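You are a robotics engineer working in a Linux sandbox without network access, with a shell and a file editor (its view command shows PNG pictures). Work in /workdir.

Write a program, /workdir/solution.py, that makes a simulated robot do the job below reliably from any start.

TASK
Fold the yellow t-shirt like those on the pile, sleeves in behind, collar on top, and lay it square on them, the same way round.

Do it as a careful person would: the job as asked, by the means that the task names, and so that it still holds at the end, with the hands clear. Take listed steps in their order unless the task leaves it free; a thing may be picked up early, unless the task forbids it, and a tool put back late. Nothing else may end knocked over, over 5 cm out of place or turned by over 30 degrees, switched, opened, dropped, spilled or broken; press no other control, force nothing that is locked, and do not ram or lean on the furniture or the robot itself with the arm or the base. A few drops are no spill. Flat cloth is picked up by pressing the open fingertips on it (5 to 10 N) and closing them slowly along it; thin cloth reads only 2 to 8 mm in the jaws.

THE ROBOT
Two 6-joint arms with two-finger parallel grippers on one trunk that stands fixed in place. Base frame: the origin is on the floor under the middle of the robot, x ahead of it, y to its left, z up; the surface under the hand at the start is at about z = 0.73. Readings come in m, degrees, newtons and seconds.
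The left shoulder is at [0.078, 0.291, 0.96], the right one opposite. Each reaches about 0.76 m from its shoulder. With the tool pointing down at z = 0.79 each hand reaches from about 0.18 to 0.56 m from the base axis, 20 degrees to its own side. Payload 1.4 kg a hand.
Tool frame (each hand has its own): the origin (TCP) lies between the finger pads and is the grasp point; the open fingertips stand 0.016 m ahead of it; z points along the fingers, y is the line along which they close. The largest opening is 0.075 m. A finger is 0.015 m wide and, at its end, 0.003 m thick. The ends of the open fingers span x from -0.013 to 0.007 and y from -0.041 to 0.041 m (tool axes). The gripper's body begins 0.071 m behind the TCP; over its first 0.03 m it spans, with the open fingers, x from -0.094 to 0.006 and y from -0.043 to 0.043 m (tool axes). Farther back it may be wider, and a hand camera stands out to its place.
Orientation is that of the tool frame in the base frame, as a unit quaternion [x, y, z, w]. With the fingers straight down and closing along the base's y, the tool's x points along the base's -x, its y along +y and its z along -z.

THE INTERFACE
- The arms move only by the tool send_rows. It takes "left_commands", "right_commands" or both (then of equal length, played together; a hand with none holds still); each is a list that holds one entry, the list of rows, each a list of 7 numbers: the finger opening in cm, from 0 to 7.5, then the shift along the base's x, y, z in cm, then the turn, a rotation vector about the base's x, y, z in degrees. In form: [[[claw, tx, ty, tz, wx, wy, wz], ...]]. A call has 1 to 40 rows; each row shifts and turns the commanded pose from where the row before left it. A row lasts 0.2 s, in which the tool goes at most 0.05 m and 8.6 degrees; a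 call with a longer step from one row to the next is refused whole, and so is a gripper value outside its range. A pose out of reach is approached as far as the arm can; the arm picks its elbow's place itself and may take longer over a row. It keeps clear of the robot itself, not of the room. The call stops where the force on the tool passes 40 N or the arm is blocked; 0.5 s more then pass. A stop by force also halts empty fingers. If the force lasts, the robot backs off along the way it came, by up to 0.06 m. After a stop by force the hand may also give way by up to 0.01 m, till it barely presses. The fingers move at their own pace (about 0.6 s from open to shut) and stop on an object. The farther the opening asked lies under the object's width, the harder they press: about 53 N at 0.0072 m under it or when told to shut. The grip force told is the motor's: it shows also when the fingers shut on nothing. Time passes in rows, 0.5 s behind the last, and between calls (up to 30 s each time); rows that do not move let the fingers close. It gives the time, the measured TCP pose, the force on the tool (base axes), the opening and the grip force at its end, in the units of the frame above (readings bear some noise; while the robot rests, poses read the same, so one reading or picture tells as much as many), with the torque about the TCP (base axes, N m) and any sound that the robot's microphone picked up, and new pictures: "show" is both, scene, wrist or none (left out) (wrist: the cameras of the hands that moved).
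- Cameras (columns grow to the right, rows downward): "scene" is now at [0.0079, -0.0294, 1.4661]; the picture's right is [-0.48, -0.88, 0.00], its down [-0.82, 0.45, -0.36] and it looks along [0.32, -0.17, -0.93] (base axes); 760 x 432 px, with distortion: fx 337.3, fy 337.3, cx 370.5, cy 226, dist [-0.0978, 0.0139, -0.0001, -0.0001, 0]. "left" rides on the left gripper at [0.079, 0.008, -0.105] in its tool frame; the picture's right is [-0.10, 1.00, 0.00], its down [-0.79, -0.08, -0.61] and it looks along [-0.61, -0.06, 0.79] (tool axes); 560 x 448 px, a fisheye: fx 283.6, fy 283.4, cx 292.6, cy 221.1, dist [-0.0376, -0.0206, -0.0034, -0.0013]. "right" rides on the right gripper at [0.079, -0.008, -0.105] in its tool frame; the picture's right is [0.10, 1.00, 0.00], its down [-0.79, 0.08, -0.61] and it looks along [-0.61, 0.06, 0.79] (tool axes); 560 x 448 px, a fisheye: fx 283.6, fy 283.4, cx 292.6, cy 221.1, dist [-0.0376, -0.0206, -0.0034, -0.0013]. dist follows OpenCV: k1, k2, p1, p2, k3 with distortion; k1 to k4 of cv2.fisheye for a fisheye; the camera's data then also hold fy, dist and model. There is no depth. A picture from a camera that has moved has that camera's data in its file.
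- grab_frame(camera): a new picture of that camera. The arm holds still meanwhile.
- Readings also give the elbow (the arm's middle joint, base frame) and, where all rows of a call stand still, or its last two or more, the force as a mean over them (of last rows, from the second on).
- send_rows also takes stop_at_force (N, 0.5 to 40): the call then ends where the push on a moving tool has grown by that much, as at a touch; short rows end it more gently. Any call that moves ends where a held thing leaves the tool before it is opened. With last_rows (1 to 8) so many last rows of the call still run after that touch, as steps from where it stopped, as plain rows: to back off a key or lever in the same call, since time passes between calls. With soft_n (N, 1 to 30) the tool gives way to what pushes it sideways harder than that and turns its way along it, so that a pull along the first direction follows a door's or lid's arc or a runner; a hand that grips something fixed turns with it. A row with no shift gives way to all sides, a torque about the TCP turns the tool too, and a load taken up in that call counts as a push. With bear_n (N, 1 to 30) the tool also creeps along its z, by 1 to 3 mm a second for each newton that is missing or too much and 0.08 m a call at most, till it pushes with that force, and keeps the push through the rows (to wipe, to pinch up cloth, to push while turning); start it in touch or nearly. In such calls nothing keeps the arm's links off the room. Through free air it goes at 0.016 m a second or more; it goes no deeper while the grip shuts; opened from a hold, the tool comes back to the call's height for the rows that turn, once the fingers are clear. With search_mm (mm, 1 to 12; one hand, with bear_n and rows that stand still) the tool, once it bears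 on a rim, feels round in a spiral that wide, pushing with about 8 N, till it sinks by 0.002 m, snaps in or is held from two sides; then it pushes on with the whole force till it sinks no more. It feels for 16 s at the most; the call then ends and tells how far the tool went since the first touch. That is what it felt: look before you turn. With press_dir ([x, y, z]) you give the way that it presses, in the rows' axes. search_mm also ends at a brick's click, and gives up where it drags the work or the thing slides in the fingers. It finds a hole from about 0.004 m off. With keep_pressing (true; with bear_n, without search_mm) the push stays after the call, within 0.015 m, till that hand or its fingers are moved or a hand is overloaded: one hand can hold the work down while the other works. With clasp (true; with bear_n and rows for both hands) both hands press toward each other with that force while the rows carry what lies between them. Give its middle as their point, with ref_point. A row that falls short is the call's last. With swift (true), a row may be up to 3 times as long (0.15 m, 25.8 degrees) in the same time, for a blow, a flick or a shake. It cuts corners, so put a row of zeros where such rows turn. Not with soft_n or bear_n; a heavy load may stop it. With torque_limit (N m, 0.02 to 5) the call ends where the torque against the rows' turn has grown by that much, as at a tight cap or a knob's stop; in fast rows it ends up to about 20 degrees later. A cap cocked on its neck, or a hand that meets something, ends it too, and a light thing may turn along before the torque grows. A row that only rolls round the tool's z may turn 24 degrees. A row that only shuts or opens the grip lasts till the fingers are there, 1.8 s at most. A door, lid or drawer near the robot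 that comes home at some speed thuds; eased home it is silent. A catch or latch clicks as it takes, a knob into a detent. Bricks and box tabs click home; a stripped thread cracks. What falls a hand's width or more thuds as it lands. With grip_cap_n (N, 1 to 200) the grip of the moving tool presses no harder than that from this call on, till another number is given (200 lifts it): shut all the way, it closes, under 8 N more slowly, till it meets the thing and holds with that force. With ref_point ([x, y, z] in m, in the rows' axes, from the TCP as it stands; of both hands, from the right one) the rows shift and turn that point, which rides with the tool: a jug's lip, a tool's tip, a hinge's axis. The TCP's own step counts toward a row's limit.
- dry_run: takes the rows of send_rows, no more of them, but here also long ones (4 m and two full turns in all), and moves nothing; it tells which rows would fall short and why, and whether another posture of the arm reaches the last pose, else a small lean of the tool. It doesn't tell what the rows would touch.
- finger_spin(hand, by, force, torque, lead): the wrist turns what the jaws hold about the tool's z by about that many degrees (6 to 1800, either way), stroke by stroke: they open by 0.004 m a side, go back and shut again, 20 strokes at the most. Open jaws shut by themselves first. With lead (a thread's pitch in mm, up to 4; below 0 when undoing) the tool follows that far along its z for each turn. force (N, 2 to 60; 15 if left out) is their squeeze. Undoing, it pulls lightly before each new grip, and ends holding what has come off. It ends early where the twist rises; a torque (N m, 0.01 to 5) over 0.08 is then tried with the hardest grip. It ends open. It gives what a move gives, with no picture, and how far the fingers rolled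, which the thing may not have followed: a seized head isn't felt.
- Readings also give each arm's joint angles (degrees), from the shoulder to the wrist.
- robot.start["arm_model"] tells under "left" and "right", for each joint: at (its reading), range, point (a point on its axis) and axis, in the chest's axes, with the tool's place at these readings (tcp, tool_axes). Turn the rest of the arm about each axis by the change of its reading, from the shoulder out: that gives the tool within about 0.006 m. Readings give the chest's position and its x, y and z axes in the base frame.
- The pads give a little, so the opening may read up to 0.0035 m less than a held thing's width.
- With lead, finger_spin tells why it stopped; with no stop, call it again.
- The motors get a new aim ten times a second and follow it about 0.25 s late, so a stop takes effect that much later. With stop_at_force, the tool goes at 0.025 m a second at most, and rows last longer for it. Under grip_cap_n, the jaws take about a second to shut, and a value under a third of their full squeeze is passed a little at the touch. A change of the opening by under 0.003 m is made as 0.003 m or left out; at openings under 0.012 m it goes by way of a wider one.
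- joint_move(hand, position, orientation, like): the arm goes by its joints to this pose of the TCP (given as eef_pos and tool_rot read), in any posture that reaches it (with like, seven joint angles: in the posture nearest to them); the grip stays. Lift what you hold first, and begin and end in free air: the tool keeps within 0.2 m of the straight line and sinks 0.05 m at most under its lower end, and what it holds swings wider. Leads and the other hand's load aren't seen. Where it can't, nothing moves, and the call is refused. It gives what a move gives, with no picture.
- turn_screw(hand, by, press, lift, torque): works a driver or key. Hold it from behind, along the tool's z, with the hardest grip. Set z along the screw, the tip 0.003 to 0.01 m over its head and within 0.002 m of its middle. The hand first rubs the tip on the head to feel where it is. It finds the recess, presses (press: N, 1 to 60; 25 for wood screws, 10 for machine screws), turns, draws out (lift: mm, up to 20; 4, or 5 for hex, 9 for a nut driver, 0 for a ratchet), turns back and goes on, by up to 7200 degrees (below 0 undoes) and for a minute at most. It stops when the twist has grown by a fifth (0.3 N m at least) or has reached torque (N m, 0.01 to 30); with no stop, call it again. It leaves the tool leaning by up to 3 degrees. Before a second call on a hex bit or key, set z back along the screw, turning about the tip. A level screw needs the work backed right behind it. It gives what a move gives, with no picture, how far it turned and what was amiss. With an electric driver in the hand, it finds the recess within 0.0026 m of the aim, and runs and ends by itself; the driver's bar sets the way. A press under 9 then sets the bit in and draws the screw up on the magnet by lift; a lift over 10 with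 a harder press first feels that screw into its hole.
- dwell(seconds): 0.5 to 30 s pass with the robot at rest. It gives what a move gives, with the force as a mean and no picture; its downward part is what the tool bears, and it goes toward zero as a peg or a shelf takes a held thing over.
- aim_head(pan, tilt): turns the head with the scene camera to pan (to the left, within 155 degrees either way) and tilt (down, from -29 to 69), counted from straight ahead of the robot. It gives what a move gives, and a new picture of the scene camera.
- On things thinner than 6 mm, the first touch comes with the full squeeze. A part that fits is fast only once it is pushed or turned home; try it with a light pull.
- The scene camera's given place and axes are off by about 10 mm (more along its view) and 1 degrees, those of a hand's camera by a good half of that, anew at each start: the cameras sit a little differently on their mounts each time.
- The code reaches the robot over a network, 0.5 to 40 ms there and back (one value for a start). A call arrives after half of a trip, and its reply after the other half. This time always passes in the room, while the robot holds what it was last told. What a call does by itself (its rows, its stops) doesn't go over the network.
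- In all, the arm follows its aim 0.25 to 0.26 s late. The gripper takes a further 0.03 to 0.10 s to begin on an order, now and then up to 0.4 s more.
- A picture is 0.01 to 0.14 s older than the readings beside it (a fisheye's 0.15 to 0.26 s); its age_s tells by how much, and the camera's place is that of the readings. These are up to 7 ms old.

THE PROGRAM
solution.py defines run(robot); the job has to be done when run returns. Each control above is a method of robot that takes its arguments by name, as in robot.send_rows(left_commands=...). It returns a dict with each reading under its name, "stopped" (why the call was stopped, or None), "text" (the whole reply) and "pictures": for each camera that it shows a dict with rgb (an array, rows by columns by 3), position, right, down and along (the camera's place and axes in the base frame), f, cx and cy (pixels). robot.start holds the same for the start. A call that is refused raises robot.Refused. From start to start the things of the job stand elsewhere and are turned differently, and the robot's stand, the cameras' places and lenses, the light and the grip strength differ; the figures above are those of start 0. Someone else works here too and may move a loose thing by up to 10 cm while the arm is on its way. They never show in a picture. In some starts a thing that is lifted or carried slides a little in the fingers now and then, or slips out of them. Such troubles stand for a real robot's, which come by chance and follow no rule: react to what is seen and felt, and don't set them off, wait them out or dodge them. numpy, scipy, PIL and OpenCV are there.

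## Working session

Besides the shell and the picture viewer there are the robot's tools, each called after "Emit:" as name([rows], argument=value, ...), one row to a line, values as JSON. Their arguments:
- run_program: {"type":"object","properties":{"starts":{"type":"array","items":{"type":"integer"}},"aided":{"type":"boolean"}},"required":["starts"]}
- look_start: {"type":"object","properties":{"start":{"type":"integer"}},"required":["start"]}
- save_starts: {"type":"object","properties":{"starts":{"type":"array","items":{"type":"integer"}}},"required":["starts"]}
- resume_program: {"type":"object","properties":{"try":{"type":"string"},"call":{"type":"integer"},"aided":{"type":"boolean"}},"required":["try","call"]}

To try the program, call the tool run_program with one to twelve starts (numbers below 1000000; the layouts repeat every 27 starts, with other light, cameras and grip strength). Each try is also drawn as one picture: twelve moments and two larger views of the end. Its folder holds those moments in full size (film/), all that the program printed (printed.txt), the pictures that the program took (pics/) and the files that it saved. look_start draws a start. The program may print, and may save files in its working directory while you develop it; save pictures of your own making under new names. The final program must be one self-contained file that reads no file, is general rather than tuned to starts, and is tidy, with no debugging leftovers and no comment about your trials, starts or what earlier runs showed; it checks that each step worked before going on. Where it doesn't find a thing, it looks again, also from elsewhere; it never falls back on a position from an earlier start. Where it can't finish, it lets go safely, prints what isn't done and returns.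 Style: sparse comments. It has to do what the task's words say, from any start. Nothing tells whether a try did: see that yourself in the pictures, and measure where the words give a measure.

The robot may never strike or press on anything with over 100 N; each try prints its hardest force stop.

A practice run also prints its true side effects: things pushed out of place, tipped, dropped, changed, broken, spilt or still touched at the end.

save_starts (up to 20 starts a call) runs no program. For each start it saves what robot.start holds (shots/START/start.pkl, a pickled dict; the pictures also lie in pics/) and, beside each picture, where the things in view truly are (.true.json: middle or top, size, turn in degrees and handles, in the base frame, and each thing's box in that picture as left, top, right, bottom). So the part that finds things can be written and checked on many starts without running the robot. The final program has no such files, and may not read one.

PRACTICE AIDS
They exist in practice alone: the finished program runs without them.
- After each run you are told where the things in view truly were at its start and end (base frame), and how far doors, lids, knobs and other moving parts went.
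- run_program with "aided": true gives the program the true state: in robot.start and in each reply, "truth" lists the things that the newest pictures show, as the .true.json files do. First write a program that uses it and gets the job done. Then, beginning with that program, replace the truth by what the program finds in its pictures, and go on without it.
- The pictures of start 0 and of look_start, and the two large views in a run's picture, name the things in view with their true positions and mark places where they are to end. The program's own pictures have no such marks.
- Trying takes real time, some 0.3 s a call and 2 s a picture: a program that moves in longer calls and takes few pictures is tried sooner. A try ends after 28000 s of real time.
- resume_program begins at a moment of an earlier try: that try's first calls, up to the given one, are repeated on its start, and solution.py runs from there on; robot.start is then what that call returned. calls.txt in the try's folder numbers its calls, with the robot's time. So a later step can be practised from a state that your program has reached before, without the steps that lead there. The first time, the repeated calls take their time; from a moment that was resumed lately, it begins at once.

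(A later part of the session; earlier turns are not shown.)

```bash
cd /workdir && cat src/2_kin.py && cat src/3_see.py
```

```text
# ---------------------------------------------------------------- the arms' shape and reach

SHELL = A([[x, y, z, 0.004] for x in (-0.092, 0.004) for y in (-0.052, 0.052) for z in (-0.073, -0.101)]
          + [[0.079 + a, b, -0.105 + c, 0.004] for a in (-0.015, 0.015) for b in (-0.015, 0.015) for c in (-0.015, 0.015)]
          + [[-0.06, 0, -0.045, 0.006], [-0.03, 0, -0.02, 0.006], [-0.044, 0, -0.125, 0.033]])
HAND_BALLS = A([[-0.06, -0.025, -0.09, 0.022], [-0.06, 0.025, -0.09, 0.022], [-0.02, -0.02, -0.084, 0.022],
                [-0.02, 0.02, -0.084, 0.022], [-0.047, 0, -0.135, 0.027], [0.079, 0, -0.11, 0.018],
                [0.04, 0, -0.118, 0.008], [-0.02, 0, -0.035, 0.02], [0, 0, 0, 0.015]])
WRIST_BALLS = A([[0.005, 0.009, 0.031], [0.07, 0.021, 0.032], [0.074, -0.009, 0.03], [0.012, 0.078, 0.037],
                 [0.009, 0.056, 0.045]])
FORE_BALLS = A([[0.008, 0, 0.044], [0.049, 0, 0.03], [0.09, 0.02, 0.033], [0.13, 0.035, 0.038], [0.17, 0.04, 0.04],
                [0.21, 0.04, 0.04], [0.252, 0, 0.05]])
RADII = np.r_[HAND_BALLS[:, 3], WRIST_BALLS[:, 2], FORE_BALLS[:, 2], 0.07, 0.05, 0.045, 0.045]
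UPPER, FORE, WRIST = 0.264, 0.2521, 0.0739
STIFFNESS = A([80, 85, 100, 18, 20, 30])


def chain(hand, tip, M):
    """Joint places, joint axes and joint overshoots of an arm, for tool axes M (n, 3, 3)."""
    base = A([0.06, 0.3 * SIDE[hand], 0.96])
    wrist = tip - M @ (TIP + [0.044, 0, 0.1675])
    er = (wrist - base) * [1, 1, 0]
    er /= np.sqrt(dot(er, er))
    z = M[..., 2]
    pitch = np.arctan2(dot(z, er), z[:, 2:]) % (2 * np.pi)
    fore = wrist - WRIST * (np.sin(pitch) * er + np.cos(pitch) * UP)
    r, h = dot(fore - base, er) - 0.02, fore[:, 2:] - base[2]
    span = np.hypot(r, h)
    bend = np.arccos(np.clip((span ** 2 - UPPER ** 2 - FORE ** 2) / (2 * UPPER * FORE), -1, 1))
    q2 = np.arctan2(r, h) - np.arctan2(FORE * np.sin(bend), UPPER + FORE * np.cos(bend))
    q4 = np.degrees(pitch - q2 - bend) - 13.74
    out = np.sin(pitch) * UP - np.cos(pitch) * er
    q6 = np.degrees(np.arctan2(dot(M[..., 1], out), -dot(M[..., 0], out)))
    shoulder = base + 0.02 * er
    elbow = shoulder + UPPER * (np.sin(q2) * er + np.cos(q2) * UP)
    across = np.cross(UP, er)
    places = np.stack([base + 0 * er, shoulder, elbow, fore, wrist, wrist], 1)
    axes = np.stack([UP + 0 * er, across, across, across, out, z], 1)
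    return places, axes, np.hstack([span - 0.497, 0.15 - span, 0.002 * (abs(q4) - 82), 0.002 * (abs(q6) - 112)])


def pressing(hand, tip, R, force):
    """The pose to ask of the soft joints so that the tip stays in its pose and presses down with this force."""
    if not force:
        return tip, R
    places, axes, _ = chain(hand, tip, R.as_matrix()[None])
    bends = -force * np.cross(axes[0], tip - places[0])[:, 2] / STIFFNESS
    for place, axis, bend in list(zip(places[0], axes[0], bends))[::-1]:
        spin = Rot.from_rotvec(axis * bend)
        tip, R = place + spin.apply(tip - place), spin * R
    return tip, R


def arm_balls(hand, tip, M):
    places, axes, joints = chain(hand, tip, M)
    shoulder, elbow, fore, wrist = (places[:, i, None] for i in range(1, 5))
    along = (elbow - fore) / FORE
    balls = [tip + (HAND_BALLS[:, :3] - TIP) @ M.transpose(0, 2, 1),
             wrist + WRIST_BALLS[:, :1] * axes[:, 4, None] + WRIST_BALLS[:, 1:2] * (fore - wrist) / WRIST,
             fore + FORE_BALLS[:, :1] * along + FORE_BALLS[:, 1:2] * np.cross(axes[:, 2, None], along),
             shoulder + (elbow - shoulder) * A([[0], [0.25], [0.5], [0.75]])]
    return np.hstack(balls), joints


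def outside(*gaps):
    g = np.stack(gaps)
    return np.sqrt((np.maximum(g, 0) ** 2).sum(0)) + np.minimum(g.max(0), 0)


class Stop:
    """A point of a path: fingertip places on the map, tool angles and opening (cm) by hand."""

    def __init__(self, tips, angles=None, claw=None, press=0.0, step=0.04, rows=1):
        self.tips, self.angles, self.press, self.step, self.rows = tips, angles or {}, press, step, rows
        self.claw = claw if isinstance(claw, dict) else {} if claw is None else dict.fromkeys(tips, claw)


class Room:
    """What the arms have to keep clear of: table, walls, sill, stand, pile and each other."""

    def __init__(self, drift, wall, pile):
        self.drift, self.wall, self.pile, self.pile_height = drift, wall, pile, PILE_HEIGHT
        self.side = max(0.58, pile.origin[1] + 0.25)

    def strain(self, tips, angles):
        """Overshoots (m) of reach and clearance for angles (n, hands, 3)."""
        over, arms = [], []
        for i, (hand, tip) in enumerate(tips.items()):
            M = turn(angles[:, i]).as_matrix()
            tip = tip - self.drift[hand]
            balls, joints = arm_balls(hand, tip, M)
            arms.append(balls)
            P = np.hstack([tip + (SHELL[:, :3] - TIP) @ M.transpose(0, 2, 1), balls[:, 9:15]])
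            x, y, z = np.moveaxis(P, -1, 0)
            stand = np.minimum(outside(x - 0.165, z - 0.865, 0.79 - z), outside(np.hypot(x - 0.06, abs(y) - 0.3) - 0.068, z - 1.02))
            P = P + self.drift[hand]
            x, y, z = np.moveaxis(P, -1, 0)
            u, v = np.moveaxis(abs(self.pile.local(P)), -1, 0)
            gaps = [np.where(np.arange(P.shape[1]) < 16, z - TABLE, 1), self.wall - x, self.side - y, stand,
                    outside(self.wall - 0.062 - x, abs(z - 0.915) - 0.02) - 0.014,
                    outside(u - 0.105, v - 0.095, z - TABLE - self.pile_height)]
            over += [joints, 0.012 - (np.stack(gaps, 1) - np.r_[SHELL[:, 3], RADII[9:15] + 0.003]).min(2)]
        if len(arms) == 2:
            apart = np.linalg.norm(arms[0][:, :, None] - arms[1][:, None], axis=3) - RADII[:, None] - RADII
            over.append(0.036 - apart.min((1, 2))[:, None])
        return np.hstack(over)

    def postures(self, stop, stiff=(1.5, 1, 1), guess=None):
        """The angles nearest to the stop's that are in reach and clear, their overshoot and their cost."""
        hands = list(stop.tips)
        wish = A([stop.angles[h] for h in hands], float).ravel()
        weight = A([stiff[h] if isinstance(stiff, dict) else stiff for h in hands]).ravel()

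        def cost(X):
            over = self.strain(stop.tips, X.reshape(len(X), -1, 3))
            return np.hstack([(X - wish) * weight, 8000 * np.maximum(over, 0)])

        def slope(x):
            c = cost(np.vstack([x, x + 0.05 * np.eye(len(x))]))
            return (c[1:] - c[0]).T / 0.05

        first = A([{**stop.angles, **(guess or {})}[h] for h in hands], float).ravel()
        best = None
        for k in ([0, 0, 0], [0, 20, 0], [0, -12, 0], [25, 10, 0], [-25, 10, 0]):
            fit = least_squares(lambda x: cost(x[None])[0], first + np.tile(k, len(hands)), slope, max_nfev=25, xtol=1e-3, ftol=1e-3)
            if best is None or fit.cost < best.cost:
                best = fit
            if best.fun[len(wish):].max() < 12:
                break
        return dict(zip(hands, best.x.reshape(-1, 3))), best.fun[len(wish):].max() / 8000, best.cost

    def route(self, stops, stiff=(1.5, 1, 1), guess=None):
        for stop in stops:
            stop.angles = guess = self.postures(stop, stiff, guess)[0]
        return stops


class Arms:
    """Plays paths as rows. A hand's drift is its fingertips' place on the map less their reading; its skew is the same for its lean."""

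    def __init__(self, robot):
        self.robot, self.last = robot, robot.start
        self.aim = {h: self.read(h) for h in SIDE}
        self.asked = dict(self.aim)
        self.claw = {h: min(7.5, 100 * self.gap(h)) for h in SIDE}
        self.drift = {h: np.zeros(3) for h in SIDE}
        self.skew, self.lack = dict.fromkeys(SIDE, 0.0), dict.fromkeys(SIDE, 0.0)

    def read(self, hand):
        R = Rot.from_quat(self.last[hand + '_tool_rot'])
        return A(self.last[hand + '_eef_pos']) + R.apply(TIP), R

    def gap(self, hand):
        return self.last[hand + '_finger_gap']

    def thickness(self, hand):
        """Cloth reads thinner once the full squeeze has set in."""
        return self.gap(hand) + 0.0008 * (self.last[hand + '_finger_force'] > 25)

    def holds(self, hand, least=ONE_PLY):
        return least < self.thickness(hand) < 0.02

    def tip(self, hand):
        return self.aim[hand][0] + self.drift[hand]

    def angles(self):
        return {h: angles_of(self.aim[h][1]) + [0, 0, self.skew[h]] for h in SIDE}

    def rows(self, stops):
        rows = {h: [] for h in SIDE if any(h in stop.tips for stop in stops)}
        for stop in stops:
            before, claws = dict(self.asked), dict(self.claw)
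            for h, tip in stop.tips.items():
                R = turn(np.subtract(stop.angles[h], (0, 0, self.skew[h]))) if h in stop.angles else self.aim[h][1]
                self.aim[h] = tip - self.drift[h], R
                self.lack[h] *= stop.press > 0
                self.asked[h] = pressing(h, *self.aim[h], stop.press + self.lack[h])
            self.claw.update(stop.claw)
            shifts = {h: self.asked[h][0] - before[h][0] for h in rows}
            spins = {h: (self.asked[h][1] * before[h][1].inv()).as_rotvec(degrees=True) for h in rows}
            n = int(np.ceil(max(stop.rows, *(np.linalg.norm(shifts[h]) / stop.step for h in rows),
                                *(np.linalg.norm(spins[h]) / 8 for h in rows))))
            f = np.arange(n + 1)[:, None] / n
            for h in rows:
                tcp = shifts[h] * f - (Rot.from_rotvec(spins[h] * f, degrees=True) * before[h][1]).apply(TIP)
                claw = np.clip(claws[h] + (self.claw[h] - claws[h]) * f[1:], 0, 7.5)
                rows[h] += np.hstack([claw, 100 * np.diff(tcp, axis=0), np.tile(spins[h] / n, (n, 1))]).tolist()
        return rows

    def go(self, stops, show=None):
        """True if the whole path was played."""
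        rows = self.rows(stops)
        count = len(next(iter(rows.values())))
        for i in range(0, count, 40):
            extra = {'show': show} if show and i + 40 >= count else {}
            self.last = self.robot.send_rows(**{h + '_commands': [r[i:i + 40]] for h, r in rows.items()}, **extra)
            if self.last['stopped'] or 'out of reach' in self.last['text']:
                for h in rows:
                    self.aim[h] = self.asked[h] = self.read(h)
                return False
        return True

    def must(self, stops, show=None):
        if not self.go(stops, show):
            if self.last['stopped'] or max(np.linalg.norm(self.tip(h) - p) for h, p in stops[-1].tips.items()) > 0.014:
                raise Again('an arm is held up on its way')

    def feel(self, hands, force):
        """Takes the table's height from hands that press on it, and the force that they lack."""
        for hand in hands:
            tip, R = self.aim[hand]
            high, give = self.read(hand)[0][2] - tip[2], tip[2] - pressing(hand, tip, R, 1)[0][2]
            self.drift[hand] = self.drift[hand] - UP * high
            self.lack[hand] = np.clip(force - self.last[hand + '_wrist_force'][2] + high / give, -1.5, 3)


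# ---------------------------------------------------------------- seeing

RES = 0.002
ORIGIN = A([0.08, -0.56])
GRID = ORIGIN + RES * np.stack(np.mgrid[:370, :660], -1)
HALF = [(0, 0.1505), (0.232, 0.15), (0.217, 0.187), (0.299, 0.238), (0.323, 0.2), (0.347, 0.157), (0.361, 0.122),
        (0.382, 0.069), (0.397, 0.051), (0.387, 0.031), (0.384, 0.012)]
OUTLINE = HALF + [(u, -v) for u, v in HALF[::-1]]
LENGTH, PRINT = 0.397, 0.269


def axes_of(cam):
    return A([cam['right'], cam['down'], cam['along']])


def project(cam, P):
    x, y, z = np.moveaxis((P - cam['position']) @ axes_of(cam).T, -1, 0)
    k = cam['dist']
    if cam['model'] == 'fisheye':
        r = np.hypot(x, y) + 1e-12
        t = np.arctan2(r, z)
        scale = t * np.polyval([*k[3::-1], 1], t * t) / r
    else:
        z = np.maximum(z, 0.05)
        scale = np.polyval([k[4], k[1], k[0], 1], np.minimum((x * x + y * y) / z ** 2, 3)) / z
    return np.stack([cam['f'] * x * scale + cam['cx'], cam['fy'] * y * scale + cam['cy']], -1)


def fisheye_rays(cam, pixels):
    p = (pixels - [cam['cx'], cam['cy']]) / [cam['f'], cam['fy']]
    r = t = np.sqrt(dot(p, p)) + 1e-9
    for _ in range(8):
        t = r / np.polyval([*cam['dist'][3::-1], 1], np.minimum(t * t, 1.3))
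    return np.hstack([p / r * np.sin(t), np.cos(t)]) @ axes_of(cam)


def morph(mask, kind, size):
    return cv2.morphologyEx(mask.astype('u1'), kind, np.ones((size, size), 'u1')) > 0


def colours(rgb):
    """Masks of the cloth, and of the green and red parts of its print."""
    r, g, b = np.moveaxis(cv2.GaussianBlur(np.ascontiguousarray(rgb), (0, 0), 0.7).astype('f4'), -1, 0)
    top, tint, size = np.maximum(r, g) + 12, np.log((r + 4) / (g + 4)), rgb.shape[0] // 5 | 1
    yellow = (np.minimum(r, g) - b) / top > 0.3
    plain = (yellow & (abs(tint - 0.15) < 0.2)).astype('f4')
    usual = (cv2.blur(tint * plain, (size, size)) + 0.0015) / (cv2.blur(plain, (size, size)) + 0.01)
    inside = morph(yellow, cv2.MORPH_CLOSE, size)
    green = inside & (tint < usual - 0.27) & ((g - b) / top > 0.14)
    red = inside & (tint > np.maximum(usual + 0.27, 0.38)) & ((r - b) / top > 0.45)
    return morph(yellow | green | red, cv2.MORPH_CLOSE, 3), green, red


def largest(mask):
    """The mask without its lesser pieces."""
    _, label, stats, _ = cv2.connectedComponentsWithStats(mask.astype('u1'))
    area = np.r_[0, stats[1:, cv2.CC_STAT_AREA]]
    return (area > 0.3 * area.max())[label]


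def pieces(mask, least):
    count, label, stats, _ = cv2.connectedComponentsWithStats(mask.astype('u1'))
    return [label == i for i in range(1, count) if stats[i, cv2.CC_STAT_AREA] * RES ** 2 > least]


def border(mask):
    """Places (row, column) half way between the pixels of a mask and their neighbours outside it."""
    return np.vstack([np.argwhere(mask[1:] != mask[:-1]) + [0.5, 0], np.argwhere(mask[:, 1:] != mask[:, :-1]) + [0, 0.5]])


def distance_field(mask):
    outer, inner = (cv2.distanceTransform(m.astype('u1'), cv2.DIST_L2, 0) for m in (~mask, mask))
    field = np.where(mask, 0.5 - inner, np.minimum(outer, 200) - 0.5) * RES
    return lambda P: map_coordinates(field, ((P[:, :2] - ORIGIN) / RES).T, order=1, mode='nearest')


def drawn(shirt):
    corners = (A([shirt.at(u, v)[:2] for u, v in OUTLINE]) - ORIGIN)[:, ::-1] / RES
    return cv2.fillPoly(np.zeros(GRID.shape[:2], 'u1'), [np.round(corners * 16).astype('i4')], 1, shift=4) > 0


class Layer:
    """Edges on the map that a hand camera's edges of the same colour mask are matched with."""

    def __init__(self, colour, mask, height, blur, trusted=None):
        self.colour, self.field, self.z, self.blur = colour, distance_field(mask), TABLE + height, blur
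        self.trusted = trusted or (lambda P: True)


class View:
    """The scene picture as seen from straight above, true for things of the given height."""

    def __init__(self, cam, height):
        self.height = height
        pixels = project(cam, np.dstack([GRID, np.full(GRID.shape[:2], TABLE + height)])).astype('f4')
        self.rgb = cv2.remap(np.ascontiguousarray(cam['rgb']), pixels[..., 0], pixels[..., 1], cv2.INTER_CUBIC)
        self.cloth, self.green, self.red = colours(self.rgb)

    def prints(self):
        """A frame for each print in view, at the middle of its green part."""
        pots = [GRID[m].mean(0) for m in pieces(self.red, 2e-4)]
        found = []
        for m in pieces(morph(self.green, cv2.MORPH_DILATE, 3), 8e-4):
            plant = GRID[m & self.green].mean(0)
            pot = min(pots, key=lambda p: np.linalg.norm(p - plant), default=plant)
            if 0.025 < np.linalg.norm(plant - pot) < 0.07:
                found.append(Frame(plant, heading_of(plant - pot)))
        return found

    def garment(self, mark):
        """The cloth that bears this print."""
        cell = tuple(np.round((mark.origin[:2] - ORIGIN) / RES).astype(int))
        for m in pieces(morph(self.cloth, cv2.MORPH_OPEN, 3), 0.01):
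            m = binary_fill_holes(m)
            if m[cell]:
                return m
        raise Unseen('no cloth is seen round the print')

    def sides(self, frame, mask, rows):
        """The left and right edges (v) of the cloth at these places along it (u)."""
        u, v = frame.local(GRID[mask]).T
        bands = [v[abs(u - row) < 0.004] for row in rows]
        return A([(b.max(), b.min()) if len(b) else (0, 0) for b in bands])

    def straightened(self, mark, mask, first, last):
        """The print's frame, set on the line midway between the cloth's sides."""
        rows = np.linspace(first, last, 15)
        middle = self.sides(mark, mask, rows).mean(1)
        i, j = np.triu_indices(len(rows), 3)
        slope = np.median((middle[j] - middle[i]) / (rows[j] - rows[i]))
        return mark.moved(0, np.median(middle - slope * rows), np.degrees(slope))

    def print_layers(self, blur):
        return [Layer(1, self.green, self.height, blur), Layer(2, self.red, self.height, blur)]

    def wall(self, shirt):
        """The mat's far edge shows where the wall begins."""
        collar = shirt.at(LENGTH)
        level = np.log(np.median(self.rgb[:, abs(GRID[0, :, 1] - collar[1]) < 0.17, 0], 1) + 8.0)
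        x, rise = GRID[2:-2, 0, 0], level[4:] - level[:-4]
        edges = x[(x > collar[0] + 0.006) & (x < collar[0] + 0.25) & (rise > 0.13)]
        return (edges[0] if len(edges) else collar[0]) + 0.017

    def flat_shirt(self, mark, folded=0):
        """The frame of a flat shirt (origin at the hem), the share of its outline that agrees, and its scale."""
        def open_part(uv):
            return (uv[:, 0] > 0.06) & (abs(uv[:, 1]) < 0.27) & (uv[:, 1] * folded < 0.045)

        model, frame = Frame((0.3, 0), 0), mark.moved(-PRINT)
        field = distance_field(drawn(model))
        P = ORIGIN + RES * border(self.garment(mark))
        P = P[open_part(frame.local(P))]

        def misses(x):
            return np.r_[field(Frame(x[:2], x[2]).local(P) / x[3] + model.origin[:2]), (x[3] - 1) * (5 if folded else 0.2)]

        x = [*frame.origin[:2], frame.heading, 1]
        for scale in (0.01, 0.003):
            x = least_squares(misses, x, loss='soft_l1' if scale > 0.005 else 'cauchy', f_scale=scale, x_scale=[0.01, 0.01, 2, 0.02]).x
        frame = Frame(x[:2], x[2]).moved((x[3] - 1) * PRINT)
        rim = ORIGIN + RES * border(drawn(frame))
        return frame, np.mean(abs(distance_field(self.cloth)(rim[open_part(frame.local(rim))])) < 0.012), x[3]


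def finger_ends(tip, R, gap):
    return tip + R.apply([[0.003, s * (gap / 2 + 0.0015), 0] for s in (-1, 1)])


def lens_shift(cam, tip, R, gap):
    """The hand camera's true place less its given one (tool axes), from the dark fingertips against the cloth."""
    red = cv2.GaussianBlur(np.ascontiguousarray(cam['rgb']), (0, 0), 0.6)[..., 0].astype('f4')
    ends, seen = finger_ends(tip, R, gap), []
    for col, row in np.round(project(cam, ends)).astype(int):
        patch = red[row - 45:row + 55, col - 45:col + 46]
        dark = patch < 0.5 * (np.percentile(patch[:12], 30) + np.percentile(patch[-15:], 10))
        label = cv2.connectedComponents(dark.astype('u1'))[1]
        finger = np.argwhere(label == np.bincount(label[-1], dark[-1]).argmax())
        top = finger[:, 0].min()
        if top < 3:
            return None
        seen.append([col - 45 + finger[finger[:, 0] < top + 3, 1].mean(), row - 45 + top])
    rays = fisheye_rays(cam, A(seen))
    across = np.eye(3) - rays[:, :, None] * rays[:, None]
    shift = R.inv().apply(np.linalg.solve(across.sum(0), np.einsum('nij,nj->i', across, ends)) - cam['position'])
    return shift if np.linalg.norm(shift) < 0.035 else None


def locate(cam, tip, R, gap, layers, prior, doubt):
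    """The fingertips' place and lean on the map less their readings, and the share of the picture's edges that agree."""
    prior = prior * [1, 1, 0]
    cloth, *prints = colours(cam['rgb'])
    masks = [binary_fill_holes(morph(largest(cloth), cv2.MORPH_CLOSE, 7)), *prints]
    ends = project(cam, finger_ends(tip, R, gap))
    middle, span = ends.mean(0), abs(ends[1, 0] - ends[0, 0]) / 2
    sets = []
    for layer in layers:
        pixels = border(masks[layer.colour])[::5, ::-1]
        right, down = (pixels - middle).T
        free = ((down < -12) | (abs(right) > span + 25 + 0.8 * down)) & (down < 110)
        free &= np.hypot(pixels[:, 0] - cam['cx'], pixels[:, 1] - cam['cy']) < 0.93 * cam['f']
        rays = fisheye_rays(cam, pixels[free])
        reach = (layer.z - cam['position'][2]) / np.minimum(rays[:, 2], -1e-3)
        P = cam['position'] + prior + rays * reach[:, None]
        keep = (reach < 0.35) & (rays[:, 2] < -0.25) & (abs(layer.field(P)) < 0.1) & layer.trusted(P)
        sets.append((rays[keep], layer, np.hypot(layer.blur, 0.007 * reach[keep] / rays[keep, 2])))
    count = sum(len(rays) for rays, *_ in sets)
    if count < 25:
        return prior, 0.0, 0.0

    def misses(x):
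        spin = Rot.from_rotvec(x[3:]).as_matrix()
        eye, out = tip + x[:3] + spin @ (cam['position'] - tip), []
        for rays, layer, blur in sets:
            rays = rays @ spin.T
            out.append(layer.field(eye + rays * (layer.z - eye[2]) / np.minimum(rays[:, 2:], -0.05)) / blur)
        return np.concatenate(out)

    spread = A([doubt, doubt, 0.003, 0.05, 0.05, 0.06])
    x = start = np.r_[prior, 0, 0, 0]
    for wide in (8, 3, 1.2):
        def cost(x):
            m = misses(x)
            return np.r_[np.sign(m) * wide * np.sqrt(np.log1p((m / wide) ** 2) * 25 / count), (x - start) / spread]

        x = least_squares(cost, x, x_scale=spread, max_nfev=25, xtol=1e-4, ftol=1e-4).x
    locate.info = x, count  # DEBUG
    return x[:3], angles_of(Rot.from_rotvec(x[3:]) * R)[2] - angles_of(R)[2], np.mean(abs(misses(x)) < 1.5)
```

```bash
cd /workdir && sed -n 175,300p src/4_job.py; cat src/5_debug.py; cat rs.py; cat build.py; cat b.py; cat b2.py
```

```text
        room = (self.room.wall - 0.112 - x) / slope
        far = np.clip(room, np.clip(room + 0.022, 0.3, 0.33), 0.35)
        back = max(0, far - room)
        return {'near': np.clip((0.236 + self.arms.drift[near][0] - x) / slope + back, 0.028, 0.07), 'far': far}, back

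    def first_side(self, shirt):
        """The side to begin with, and where that fold should leave the shirt for the other side's."""
        middle = shirt.at(0.19)
        side = 1 if middle[1] < 0 else -1
        y = side * max(side * middle[1] + 0.02, 0)
        if side > 0:
            y = max(middle[1] + 0.02, min(y, self.room.pile.origin[1] - 0.29))
        shift = abs(y - middle[1])
        slack = np.degrees((shift - 0.015) / 0.17)
        x = np.clip(middle[0], min(0.4, self.room.wall - 0.262), self.room.wall - 0.262)
        x = min(x, middle[0] + 0.25 * shift)
        return side, Frame((x, y), shirt.heading - np.clip(shirt.heading, -slack, slack)).moved(-0.19)

    def fold_side(self, folded):
        """Lifts the shirt along a crease till the side hangs free, and lays it down again over that side."""
        arms, room, view = self.arms, self.room, self.view(0.003)
        shirt = view.flat_shirt(self.find(view), folded)[0]
        top, drag = (0.148, 0.015) if folded else (0.158, 0.025)
        side, goal = (-folded, shirt.moved(0, -folded * drag)) if folded else self.first_side(shirt)
        near = 'left' if side > 0 else 'right'
        far = other(near)
        span, back = self.span(shirt, side, near)
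        goal = goal.moved(-back if folded else -self.span(goal, side, near)[1])
        note('side', side, far, shirt.origin, shirt.heading, goal.origin, goal.heading, span, back)  # DEBUG
        yaw, opening, wide = dict.fromkeys(SIDE, 0.0), {near: 4.6, far: 4.0}, self.crease[abs(folded)]

        def crease(frame, v=0.0, z=0.0, taut=0.002, **options):
            tips = {far: frame.at(span['far'] + taut, side * (wide[0] + v), z),
                    near: frame.at(span['near'] - taut, side * (wide[1] + v) - 0.0025, z)}
            angles = {far: (frame.heading + yaw[far], 32, 0), near: (frame.heading + yaw[near], -8, -side * 40)}
            return Stop(tips, angles, **options)

        both = room.postures(crease(goal, 0, 0.04, 0), {near: (2, 1, 1), far: (4, 1, 6)})[0]
        yaw = {h: both[h][0] - goal.heading for h in SIDE}
        stiff = {near: (8, 1, 1), far: (8, 1, 6)}
        stop = crease(shirt, taut=0)
        tips, upright = stop.tips, {h: (*a[:2], 0) for h, a in stop.angles.items()}
        hover = tips[far] + [-0.03, 0.02 * SIDE[far], 0.05]
        aside = hover + [0.01, 0.13 * SIDE[far], 0.04]
        held = tips[near] + UP * 0.018
        layers = self.flat_layers(view, shirt, folded)

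        # The hand at the hem grips first and leans away, to make room for the other arm.
        arms.must(room.route([Stop({near: tips[near] + UP * 0.03, far: aside}, upright, opening)], (3, 1, 3)), 'wrist')
        self.correct([near], layers[:1])
        angles = room.postures(Stop({near: tips[near]}, upright), (8, 1, 30))[0]
        arms.must([Stop({near: held}, angles)])
        self.pinch({near: tips[near]}, angles, opening[near])
        angles = room.postures(Stop({near: held, far: tips[far]}, stop.angles), {**stiff, far: (8, 1, 30)})[0]
        arms.must([Stop({near: held}, {near: angles[near] * [1, 1, 0.5]}, rows=2),
                   Stop({near: held, far: (aside + hover) / 2}, angles),
                   *room.route([Stop({near: held, far: hover}, angles, step=0.03)], stiff)], 'wrist')
        self.correct([far], layers)
        angles = room.postures(Stop({near: held, far: tips[far]}, angles), {**stiff, far: (8, 1, 30)})[0]
        arms.must([Stop({near: held, far: tips[far] + UP * 0.018}, angles)])
        self.pinch({far: tips[far]}, angles, opening[far])

        start, peak = crease(shirt.moved(-back)), crease(goal, -top - drag, top)
        rise = [Stop({h: p + (peak.tips[h] - p) * [f ** 1.3, f ** 1.3, f] for h, p in start.tips.items()},
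                     peak.angles, step=0.025, rows=3 if f < 0.3 else 1) for f in (0.16, 0.45, 0.7, 1)]
        arc = ((0.012 - top, top - 0.004), (0.035 - top, top - 0.022), (-0.075, 0.085), (-0.035, 0.045), (-0.008, 0.022))
        fall = [crease(goal, v - drag, z, step=0.017) for v, z in arc] + [crease(goal, 0, 0.015, step=0.017)]
        room.route(rise + fall, stiff, arms.angles())
        self.lift(rise)
        arms.go(fall)
        self.let_go(goal.n * side * 0.008)
        self.look()
        return side

    def side_is_under(self, side):
        u, v = self.cloth(0.006)
        note('beyond', np.sum((v * side > 0.125) & (v * side < 0.2)) * RES ** 2 * 1e4)  # DEBUG
        return np.sum((v * side > 0.125) & (v * side < 0.2)) * RES ** 2 < 0.004

    # ---- the lower half

    def fold_half(self):
        """Lifts the middle of the strip and lays the chest over the lower half."""
        arms, room, view = self.arms, self.room, self.view(0.008)
        mark = self.find(view)
        mask = view.garment(mark)
        strip = view.straightened(mark, mask, -0.22, 0.07).moved(self.fold - PRINT)
        note('strip', strip.origin, strip.heading, view.sides(strip, mask, [-0.16, -0.09, 0, 0.09, 0.16]))  # DEBUG
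        edges = dict(zip(SIDE, np.median(view.sides(strip, mask, [-0.015, 0, 0.015]), 0)))

        def stop(u, z, apart=0.0, step=0.02, **options):
            tips = {h: strip.at(u + s * self.twist, edges[h] + s * (apart - self.inset), z) for h, s in SIDE.items()}
            return Stop(tips, {h: (strip.heading - 90 * s, 28, 0) for h, s in SIDE.items()}, step=step, **options)

        tips, angles = stop(0, 0).tips, room.postures(stop(0, 0), UPRIGHT)[0]
        approach = room.route([stop(0, 0.1, 0.07, 0.04, claw=self.opening)], guess=angles)
        arms.must(approach + [Stop(stop(0, 0.035).tips, angles)], 'wrist')
        self.correct(SIDE, view.print_layers(0.003) + [Layer(0, mask, view.height, 0.004)])
        self.pinch(tips, angles, self.opening, ALL_PLIES)

        x, top = [p[0] for p in tips.values()], self.top
        ahead = min(0.15, room.wall - 0.11 - max(x))
        behind = min(0.13, min(x) - max(d[0] for d in arms.drift.values()) - 0.225)
        bend = min(ahead - 0.04, self.fold + 0.014 - behind)
        rise = [stop(0, 0.03, rows=3), stop(0.3 * ahead, 0.65 * top), stop(0.7 * ahead, 0.93 * top), stop(ahead, top)]
        fall = [stop(u, z, step=0.018) for u, z in ((bend, top - 0.003), ((bend - behind) / 2, 0.57 * top), (-behind, 0.02))]
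        note('half', ahead, bend, behind)  # DEBUG
        room.route(rise + fall, guess=angles)
        self.lift(rise)
        arms.go(fall)
        self.let_go(-strip.e * 0.008)
        self.look()

    def half_is_under(self, _):
        u, v = self.cloth(0.015)
        note('length', np.ptp(u[abs(v) < 0.07]))  # DEBUG
        return np.ptp(u[abs(v) < 0.07]) < 0.27

    # ---- the pile

    @staticmethod
    def carrying(frame, u, z, half, tilt, lean=35, **options):
        tips = {h: frame.at(u, s * half, z) for h, s in SIDE.items()}
        return Stop(tips, {h: (frame.heading, tilt[h], -s * lean) for h, s in SIDE.items()}, **options)

    def laying(self, pile, half, tilt):


import time as _time, json as _json, sys as _sys
_T0 = _time.time()
np.set_printoptions(precision=3, suppress=True, linewidth=200)
def _fmt(v):
    if isinstance(v, np.ndarray): return str(v.round(3).tolist()).replace(', ', ',')
    if isinstance(v, dict): return ' '.join(k[0] + _fmt(x) for k, x in v.items())
    return '%.3f' % v if isinstance(v, float) else str(v)
def log(*a): print(*[_fmt(v) for v in a], file=open('log.txt', 'a'))
def note(tag, *a):
    if tag == 'locate' and hasattr(locate, 'info'):
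        x, n = locate.info; return log('   locate', a[0][0], 'change', (a[1][:2] * 1000).round().astype(int), 'd', (x[:3] * 1000).round().astype(int), 'rot', np.degrees(x[3:]).round().astype(int), 'k %.2f n %d' % (a[2], n))
    log('  #' + tag, *a)
_go, _route, _N = Arms.go, Room.route, [0]
_JOB = []
def _truth(L):
    T = L.get('truth') or []
    t = [t for t in T if t['name'] == 'yellow t-shirt']; p = [t for t in T if t['name'].startswith('folded')]
    if t and p:
        p.sort(key=lambda q: -q['centre'][2]); F = Frame(p[0]['centre'], p[0]['yaw'] + 90); t = t[0]
        if np.linalg.norm(F.local(A(t['centre']))) > 0.1: F = Frame((0, 0), 0)
        try: log('  #truth corners', F.local(A(t['corners'])), 'own', F.local(A(t['own_corners'])), 'neck', F.local(A(t['neck'])), 'top', t['top_z'], 'pile', [(q['centre'][:2], q['yaw'] + 90) for q in p])
        except Exception as e: log('  #truth', repr(e), str(t))
def _logged(s, stops, show=None):
    f = _sys._getframe(1)
    if f.f_code.co_name == 'must': f = f.f_back
    tag = f.f_code.co_name
    if tag == 'look': tag = 'look_' + f.f_back.f_code.co_name
    ok = _go(s, stops, show); L = s.last
    msg = '%-16s r%.0f t%.1f' % (tag[:16], _time.time() - _T0, L['time'])
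    for h in SIDE:
        if any(h in k.tips for k in stops):
            p, R = s.read(h); want = [k.tips[h] for k in stops if h in k.tips][-1] - s.drift[h]
            msg += ' | %s %.3f %.3f %.3f (%d %d %d) e%s Fz %.0f g %.1f/%.0f' % (h[0], *p, *angles_of(R), _fmt(((p - want) * 1000).round().astype(int)), L[h + '_wrist_force'][2], L[h + '_finger_gap'] * 1000, L[h + '_finger_force'])
    log(msg)
    for line in L['text'].split('\n'):
        if line and line.split(':')[0].split('_')[0] not in ('time', 'left', 'right', 'chest position', 'chest axes', 'head pan, tilt', 'stops so far') and 'joints allow' not in line and 'pictures' not in line and 'hardest' not in line: log('    !', line[:200])
    if show and type(s.robot).__name__ != 'Fake':
        from PIL import Image
        _N[0] += 1
        for name, c in L.get('pictures', {}).items():
            f = 'p%02d_%s_%s' % (_N[0], tag, name); d = {k: (v.tolist() if hasattr(v, 'tolist') else v) for k, v in c.items() if k != 'rgb'}
            if name in SIDE: d.update(tip=s.read(name)[0].tolist(), quat=L[name + '_tool_rot'], gap=s.gap(name), drift=s.drift[name].tolist(), lens=_JOB[0].lens[name].tolist())
            else: d.update(eye=_JOB[0].eye.tolist(), truth=L.get('truth'))
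            Image.fromarray(c['rgb']).save(f + '.png'); _json.dump(d, open(f + '.json', 'w'))
        if show != 'wrist': _truth(L)
    return ok
def _routed(s, stops, *a, **k):
    _route(s, stops, *a, **k)
    for q in stops:
        o = s.strain(q.tips, A([[q.angles[h] for h in q.tips]]))[0]
        if o.max() > 0.004: log('      posture', _sys._getframe(1).f_code.co_name, q.tips, {h: A(v).round() for h, v in q.angles.items()}, 'bad %.3f' % o.max(), (['reach', 'close', 'q4', 'q6', 'table', 'wall', 'side', 'stand', 'sill', 'pile'] * len(q.tips) + ['arms'])[o.argmax()])
    return stops
Arms.go, Room.route = _logged, _routed
_init = Job.__init__
def _made(s, robot):
    _init(s, robot); _JOB[:] = [s]
    k = VARIANT.get(round(robot.start['pictures']['scene']['f'], 2) if 'scene' in robot.start['pictures'] else 0, {}); s.__dict__.update(k); log('variant', str(k))
Job.__init__ = _made
def inspect(j):
    P = j.room.pile
    j.arms.go(j.room.route([Stop({'left': P.at(-0.02, 0.0, 0.22)}, {'left': (P.heading, -25, 0)}, 7.5)], (1, 1, 1)), 'wrist'); j.look()
def peek(j):
    j.look()
def snap(j):
    a = j.arms; ask = dict(a.asked); lack = dict(a.lack); rows = a.rows
    a.rows = lambda stops: {h: [[a.claw[h], 0, 0, 0, 0, 0, 0]] for h in SIDE}
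    a.go([Stop({h: a.tip(h) for h in SIDE})], 'both'); del a.rows
"""rs.py RUN s 'dict(...)' mode : builds a program that resumes after the half fold"""
import sys,glob,json,re,pickle,os,numpy as np,lib
from build import build
def state(run,s):
    d=f'runs/{run}_start{s}'; L=open(d+'/log.txt').read(); f=f'/workdir/state_{run}_{s}.json'
    if os.path.exists(f): return json.load(open(f))
    build(); import importlib, solution as S; importlib.reload(S)
    def cam(p):
        c=lib.load(p[:-5]); return {k:np.array(v) if isinstance(v,list) and k!='truth' else v for k,v in c.items()}
    class R: start=pickle.load(open(f'shots/{s}/start.pkl','rb'))
    j=S.Job(R); j.scene=cam(sorted(glob.glob(d+'/p*look_work_scene.json'))[0]); j.survey()
    W={h:json.load(open(sorted(glob.glob(d+f'/p*_gather_{h}.json'))[0])) for h in ('left','right')}
    t=float(re.findall(r'look_fold_half +r\d+ t([\d.]+)',L)[-1]); C=[l.split() for l in open(d+'/calls.txt')]
    call=int(min(C,key=lambda c:abs(float(c[1])-t))[0])
    T=[q for q in json.load(open(sorted(glob.glob(d+'/p*look_fold_half_scene.json'))[-1]))['truth'] if q['name']=='yellow t-shirt'][0]
    out=dict(call=call,eye=j.eye.tolist(),wall=float(j.room.wall),pile=[j.room.pile.origin[:2].tolist(),float(j.room.pile.heading)],mark=T['centre'][:2],
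             lens={h:W[h]['lens'] for h in W},drift={h:W[h]['drift'] for h in W})
    json.dump(out,open(f,'w')); return out
if __name__=='__main__':
    run,s=sys.argv[1:3]; st=state(run,s); var=eval(sys.argv[3]) if len(sys.argv)>3 else {}; mode=sys.argv[4] if len(sys.argv)>4 else 'lift'
    build(extra='STATE=%r\nVAR=%r\nMODE=%r\n'%(st,var,mode)+open('rs_work.py').read())
    print(f'{run}_start{s} call',st['call'])
import sys,glob,pickle,re,os
def build(variants=None,extra='',final=False):
    t=''.join(open(f).read() for f in sorted(glob.glob('/workdir/src/[1-4]*.py')))
    if final: t=''.join(l for l in t.splitlines(True) if '# DEBUG' not in l)
    else:
        V={}
        for s,k in (variants or {}).items(): V[round(pickle.load(open(f'/workdir/shots/{s}/start.pkl','rb'))['pictures']['scene']['f'],2)]=k
        assert len(V)==len(variants or {})
        t+=open('/workdir/src/5_debug.py').read()+'VARIANT = %r\n'%V+extra
    open('/workdir/solution.py','w').write(t)
if __name__=='__main__': build(final='final' in sys.argv)
from build import build
build()
from build import build
L=dict(lay=((-0.04,0.11),(-0.016,0.07),(0.005,0.048),(0,0.022)))
build({108:L,109:{},110:L,115:{},120:L,121:{},122:L,127:L,132:{},133:{},134:L,125:{}})
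```

Emit:
resume_program(try="042_start133", call=34, aided=true)

```text
start 133: the program ran to its end; ended at 157 s after 17 calls; force stops 0; side effects: none; picture: runs/043_start133/film.png
truly, at the start (base frame, m): yellow t-shirt middle [0.394, 0.031, 0.732], its own corners (two of the hem, then the upper outer ends) [[0.166, 0.144, 0.732], [0.217, -0.152, 0.732], [0.532, -0.179, 0.733], [0.454, 0.275, 0.733]], the middle of its top edge [0.571, 0.061, 0.732], 100% lying open; folded yellow t-shirt middle [0.331, 0.464, 0.76], turned -102.0 degrees; folded yellow t-shirt middle [0.323, 0.47, 0.74], turned -104.0 degrees; checked towel middle [0.256, -0.391, 0.752], its own corners [[0.225, -0.285, 0.731], [0.184, -0.354, 0.731], [0.321, -0.509, 0.731], [0.336, -0.335, 0.737]], 22% lying open; teal tray middle [0.522, -0.41, 0.742], turned -90.0 degrees
truly, at the end (base frame, m): yellow t-shirt middle [0.305, 0.43, 0.783], its own corners (two of the hem, then the upper outer ends) [[0.368, 0.507, 0.782], [0.356, 0.391, 0.778], [0.361, 0.419, 0.772], [0.357, 0.394, 0.785]], the middle of its top edge [0.415, 0.408, 0.772], 33% lying open; checked towel middle [0.256, -0.391, 0.752], its own corners [[0.225, -0.285, 0.731], [0.184, -0.354, 0.731], [0.321, -0.509, 0.731], [0.336, -0.335, 0.737]], 22% lying open; folded yellow t-shirt middle [0.318, 0.433, 0.76], turned -107.0 degrees; folded yellow t-shirt middle [0.31, 0.438, 0.74], turned -110.0 degrees; teal tray middle [0.522, -0.41, 0.742], turned -90.0 degrees
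truly, parts that move: second window handle turns from 0 (shut) to 90 (open) degrees: 0 at the start, 0 to 0 on the way, 0 at the end
{}
start hem [[335, 102, 742], [370, -19, 735]] neck [420, 22, 732] top 0.773 open 0.35
stacked hem [[368, 507, 782], [356, 391, 778]] neck [415, 408, 772] top 0.810 open 0.33
```

```bash
cd /workdir && cat runs/043_start133/log.txt | cut -c1-220; ls runs/043_start133; cat pv.py; cat pp.py; cat rs_work.py
```

```text
variant {}
var {}
  #start hem [[335, 102, 742], [370, -19, 735]] neck [420, 22, 732] top 0.773 open 0.35
  #effort (np.float64(11293.263632238359), 0, 0)
  #effort (np.float64(307.64367011845144), np.float64(0.03), np.float64(5.0))
  #pile [0.337,0.453,0.73] -14.659 (np.float64(-0.03), np.float64(-5.0))
push_pile        r440 t96.3 | l 0.366 0.582 0.801 (75 3 10) e[5,4,12] Fz 1 g 61.4/0
   locate l change [0,-2] d [8,-1,1] rot [-1,1,0] k 1.00 n 97
push_pile        r445 t100.2 | l 0.359 0.547 0.876 (70 -1 10) e[-1,1,-4] Fz -1 g 59.4/0
look_push_pile   r450 t102.9 | l 0.350 0.335 1.082 (1 49 0) e[1,6,3] Fz 1 g 59.4/0 | r 0.372 -0.308 1.085 (0 49 0) e[-1,-3,1] Fz -2 g 30.4/0
  #truth corners [[0.23,-0.08],[0.42,-0.085],[0.393,0.114],[0.197,0.065]] own [[0.335,0.102],[0.37,-0.019],[0.372,0.017],[0.368,-0.012]] neck [0.42,0.022] top 0.773 pile [([0.318, 0.434], -17.0), ([0.31, 0.439], -20.0)]
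  #effort (np.float64(-38.19731458655161), 0, 0)
  #effort (np.float64(-38.19731458655161), 0, 0)
  #pile [0.323,0.423,0.73] -20.125 None
bring_pile       r460 t108.5 | l 0.329 0.474 0.836 (-18 11 -34) e[0,3,6] Fz -0 g 14.5/0 | r 0.320 0.392 0.841 (-21 6 59) e[2,-7,6] Fz -0 g 15.5/0
   locate l change [-4,3] d [7,3,-1] rot [0,-1,-1] k 0.92 n 234
   locate r change [16,8] d [3,-17,1] rot [-1,-1,-1] k 1.00 n 235
bring_pile       r463 t110.5 | l 0.316 0.496 0.921 (-19 14 -19) e[4,2,0] Fz 0 g 14.5/0 | r 0.266 0.385 0.913 (-13 -12 62) e[0,-3,-7] Fz -0 g 15.5/0
  #effort (np.float64(-11.488754192771125), 0, 0)
  #effort (np.float64(-11.488754192771125), 0, 0)
  #packet [0.323,0.009,0.73] -2.386 [[0.095,-0.094],[0.106,-0.097],[0.107,-0.096],[0.094,-0.096],[0.099,-0.097]] 0.238
  #peep [0.017,0.001] 0.017
gather           r470 t114.8 | l 0.322 0.107 0.794 (-1 12 -12) e[3,3,9] Fz 2 g 72.6/0 | r 0.327 -0.056 0.799 (-2 0 12) e[3,-2,9] Fz 1 g 73.6/0
   locate l change [-2,-6] d [6,-6,3] rot [-2,-3,-1] k 0.93 n 230
   locate r change [5,7] d [0,-13,1] rot [0,-1,0] k 0.98 n 222
gather           r479 t117.2 | l 0.319 0.102 0.743 (-1 12 -10) e[1,4,5] Fz 1 g 72.6/0 | r 0.319 -0.054 0.744 (-2 -1 12) e[2,-3,4] Fz 1 g 73.6/0
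gather           r488 t118.1 | l 0.315 0.106 0.741 (-1 11 -9) e[-3,8,-3] Fz 2 g 72.6/0 | r 0.318 -0.058 0.741 (-2 -1 10) e[1,-7,-3] Fz 0 g 73.6/0
gather           r550 t121.7 | l 0.314 0.072 0.735 (-1 11 -16) e[-3,8,1] Fz 3 g 7.6/19 | r 0.320 -0.020 0.739 (-2 -1 19) e[1,-4,4] Fz 7 g 8.3/26
lift             r593 t124.1 | l 0.288 0.073 0.898 (-1 11 -31) e[1,5,-2] Fz -3 g 7.6/19 | r 0.290 -0.025 0.894 (-3 -1 33) e[2,-7,-6] Fz -2 g 8.3/25
  #truth corners [[0.232,-0.075],[0.375,-0.078],[0.358,0.111],[0.18,0.063]] own [[0.308,0.079],[0.338,-0.015],[0.337,0.017],[0.337,-0.01]] neck [0.386,0.025] top 0.922 pile [([0.318, 0.434], -17.0), ([0.31, 0.439], -20.0
  #pile print 0.000 0.104
stack            r682 t132.2 | l 0.337 0.469 0.801 (-18 11 -33) e[1,4,8] Fz 1 g 7.3/18 | r 0.302 0.387 0.810 (-19 -2 57) e[0,0,18] Fz 1 g 7.6/23
stack            r708 t134.8 | l 0.357 0.524 0.919 (-15 20 -20) e[2,2,0] Fz -1 g 30.4/0 | r 0.284 0.325 0.919 (-19 -2 55) e[1,-5,-13] Fz -4 g 29.7/0
look_peek        r716 t138.7 | l 0.354 0.329 1.085 (0 50 0) e[1,4,4] Fz 1 g 30.4/0 | r 0.355 -0.312 1.079 (0 48 0) e[0,-2,0] Fz -0 g 29.7/0
  #truth corners [[0.091,-0.106],[0.062,0.09],[-0.122,0.038],[-0.067,-0.102]] own [[0.028,0.081],[0.048,-0.035],[0.043,-0.005],[0.048,-0.03]] neck [0.094,-0.0] top 0.815 pile [([0.318, 0.433], -17.0), ([0.31, 0.438], -20
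smooth           r782 t147.8 | l 0.368 0.516 0.897 (-18 12 -17) e[1,-2,-4] Fz -1 g 0.0/43 | r 0.306 0.355 0.888 (-20 -2 49) e[1,-5,-12] Fz -1 g 0.0/43
look_stack       r791 t151.9 | l 0.353 0.327 1.082 (0 49 0) e[0,2,1] Fz 2 g 0.0/43 | r 0.356 -0.313 1.077 (-1 48 0) e[1,-4,-2] Fz -1 g 0.0/43
  #truth corners [[0.097,-0.101],[0.069,0.095],[-0.123,0.039],[-0.066,-0.101]] own [[0.026,0.085],[0.049,-0.029],[0.045,-0.001],[0.049,-0.026]] neck [0.1,0.004] top 0.810 pile [([0.318, 0.433], -17.0), ([0.31, 0.438], -2
  #stacked hem [[368, 507, 782], [356, 391, 778]] neck [415, 408, 772] top 0.810 open 0.33
inspect          r796 t154.6 | l 0.298 0.424 0.956 (-21 -17 6) e[0,-1,6] Fz -2 g 74.9/0
look_inspect     r800 t157.1 | l 0.353 0.329 1.085 (0 50 0) e[0,4,5] Fz 2 g 74.9/0 | r 0.356 -0.314 1.078 (-1 48 0) e[0,-4,-1] Fz -1 g 0.0/43
  #truth corners [[0.097,-0.101],[0.069,0.095],[-0.123,0.039],[-0.066,-0.101]] own [[0.026,0.085],[0.049,-0.029],[0.045,-0.001],[0.049,-0.026]] neck [0.1,0.004] top 0.810 pile [([0.318, 0.433], -17.0), ([0.31, 0.438], -2
calls.txt
film
film.png
log.txt
p01_push_pile_left.json
p01_push_pile_left.png
p02_look_push_pile_scene.json
p02_look_push_pile_scene.png
p03_bring_pile_left.json
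p03_bring_pile_left.png
p03_bring_pile_right.json
p03_bring_pile_right.png
p04_gather_left.json
p04_gather_left.png
p04_gather_right.json
p04_gather_right.png
p05_lift_left.json
p05_lift_left.png
p05_lift_right.json
p05_lift_right.png
p05_lift_scene.json
p05_lift_scene.png
p06_look_peek_scene.json
p06_look_peek_scene.png
p07_look_stack_scene.json
p07_look_stack_scene.png
p08_inspect_left.json
p08_inspect_left.png
p09_look_inspect_scene.json
p09_look_inspect_scene.png
pics
printed.txt
solution.py
import sys,glob,json,numpy as np,solution as S,lib,cv2
from PIL import Image,ImageDraw
from pk import cam
def norm(a):
    a=a.astype(float); return np.clip((a/np.percentile(a,98))**0.9*235,0,255).astype('u1')
K=sys.argv[1].split(','); res=0.0012; w,h=200,385; cols=4
W=Image.new('RGB',(cols*(2*w+10),((len(K)+cols-1)//cols)*h))
for i,k in enumerate(K):
    r,s=k.split('_'); d=f'runs/{int(r):03d}_start{s}'
    a=cam(sorted(glob.glob(d+'/p*look_fold_side_scene.json'))[-1]); b=cam(sorted(glob.glob(d+'/p*look_fold_half_scene.json'))[-1])
    t=[t for t in a['truth'] if t['name']=='yellow t-shirt'][0]; c=np.array(t['corners']); c=c[np.argsort(c[:,0])]; n=c[:2].mean(0); F=S.Frame(n,S.heading_of(c[2:].mean(0)-n))
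    U,V=np.meshgrid(0.43-res*np.arange(h),0.12-res*np.arange(w),indexing='ij')
    for j,(q,z) in enumerate(((a,0.008),(b,0.012))):
        P=F.origin+U[...,None]*F.e+V[...,None]*F.n+[0,0,z]; px=S.project(q,P).astype('f4')
        im=Image.fromarray(norm(cv2.remap(q['rgb'],px[...,0],px[...,1],cv2.INTER_CUBIC))); D=ImageDraw.Draw(im)
        t=[t for t in q['truth'] if t['name']=='yellow t-shirt'][0]
        for m,(u,v) in enumerate(F.local(np.array(t['own_corners']))):
            x,y=(0.12-v)/res,(0.43-u)/res; D.ellipse([x-2,y-2,x+2,y+2],fill=['red','blue','cyan','magenta'][m])
        for v in (-0.09,0,0.09): D.line([(0.12-v)/res,0,(0.12-v)/res,h],fill=(255,255,255))
        D.text((3,3),k,fill='red'); W.paste(im,(i%cols*(2*w+10)+j*w,i//cols*h))
W.save('v/a.png')
import sys,glob,json,numpy as np,cv2,lib
from PIL import Image, ImageDraw
# run starts tags : top views from scene and wrist pictures, centred on the true shirt
run=sys.argv[1]; S=sys.argv[2].split(','); tags=sys.argv[3].split(',')
def norm(a):
    a=a.astype(float); return np.clip((a/np.percentile(a,98))**0.9*235,0,255).astype('u1')
n=230; cols=max(1,1850//(n*len(tags)+8)); W=Image.new('RGB',((n*len(tags)+8)*cols,n*((len(S)+cols-1)//cols))); w=0.145
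for i,s in enumerate(S):
    for j,tag in enumerate(tags):
        Q=sorted(glob.glob(f'runs/{run}_start{s}/p??_{tag}.png'))
        if not Q: continue
        p=Q[-1]; c=lib.load(p[:-4]); R=[q for q in sorted(glob.glob(f'runs/{run}_start{s}/p??_look*scene.json')) if q.split('/')[-1][:3]<=p.split('/')[-1][:3]]
        T=json.load(open(R[-1])).get('truth') or []; t=[t for t in T if t['name']=='yellow t-shirt']
        if t: m=np.array(t[0]['centre'])
        else:
            import solution as So
            c2=lib.load(R[-1][:-5]); c2={k:np.array(v) if isinstance(v,list) else v for k,v in c2.items()}; c2['position']=c2['position']+c2['eye']; m=max(So.View(c2,0.06).prints(),key=lambda f:f.origin[1]).origin+[0,0,0.06]
        if 'eye' in c: c['position']=np.array(c['position'])+c['eye']
        im=Image.fromarray(norm(lib.topview(c,z=0.74 if m[2]<0.77 else 0.785,x=(m[0]-w,m[0]+w),y=(m[1]-w,m[1]+w),res=2*w/n)))
        ImageDraw.Draw(im).text((3,3),s+' '+p.split('/')[-1][:-4].replace('look_',''),fill='red'); W.paste(im,(i%cols*(n*len(tags)+8)+j*n,i//cols*n))
W.save('v/a.png')
def hem(j,tag):
    T=[t for t in j.arms.last.get('truth') or [] if t['name']=='yellow t-shirt']
    if T:
        t=T[0]; m='%s hem %s neck %s top %.3f open %.2f'%(tag,(A(t['own_corners'][:2])*1000).astype(int).tolist(),(A(t['neck'])*1000).astype(int).tolist(),t['top_z'],t['lies_open']); print(m); log('  #'+m)
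def _work(s):
    s.__dict__.update(VAR); log('var',str(VAR)); print(VAR)
    s.eye=A(STATE['eye']); s.lens={h:A(v) for h,v in STATE['lens'].items()}; s.arms.drift.update({h:A(v) for h,v in STATE['drift'].items()})
    s.room=Room(s.arms.drift,STATE['wall'],Frame(*STATE['pile'])); s.mark=Frame(STATE['mark'],0); s.scene=s.robot.start['pictures']['scene']
    hem(s,'start')
    if 'square' in MODE:
        s.square_up(); hem(s,'squared')
    if 'lift' in MODE:
        s.take_packet(s.effort(s.room.pile)[1]); hem(s,'lifted')
    if 'stack' in MODE:
        s.attempt(s.stack); hem(s,"stacked")
Job.work=_work
```

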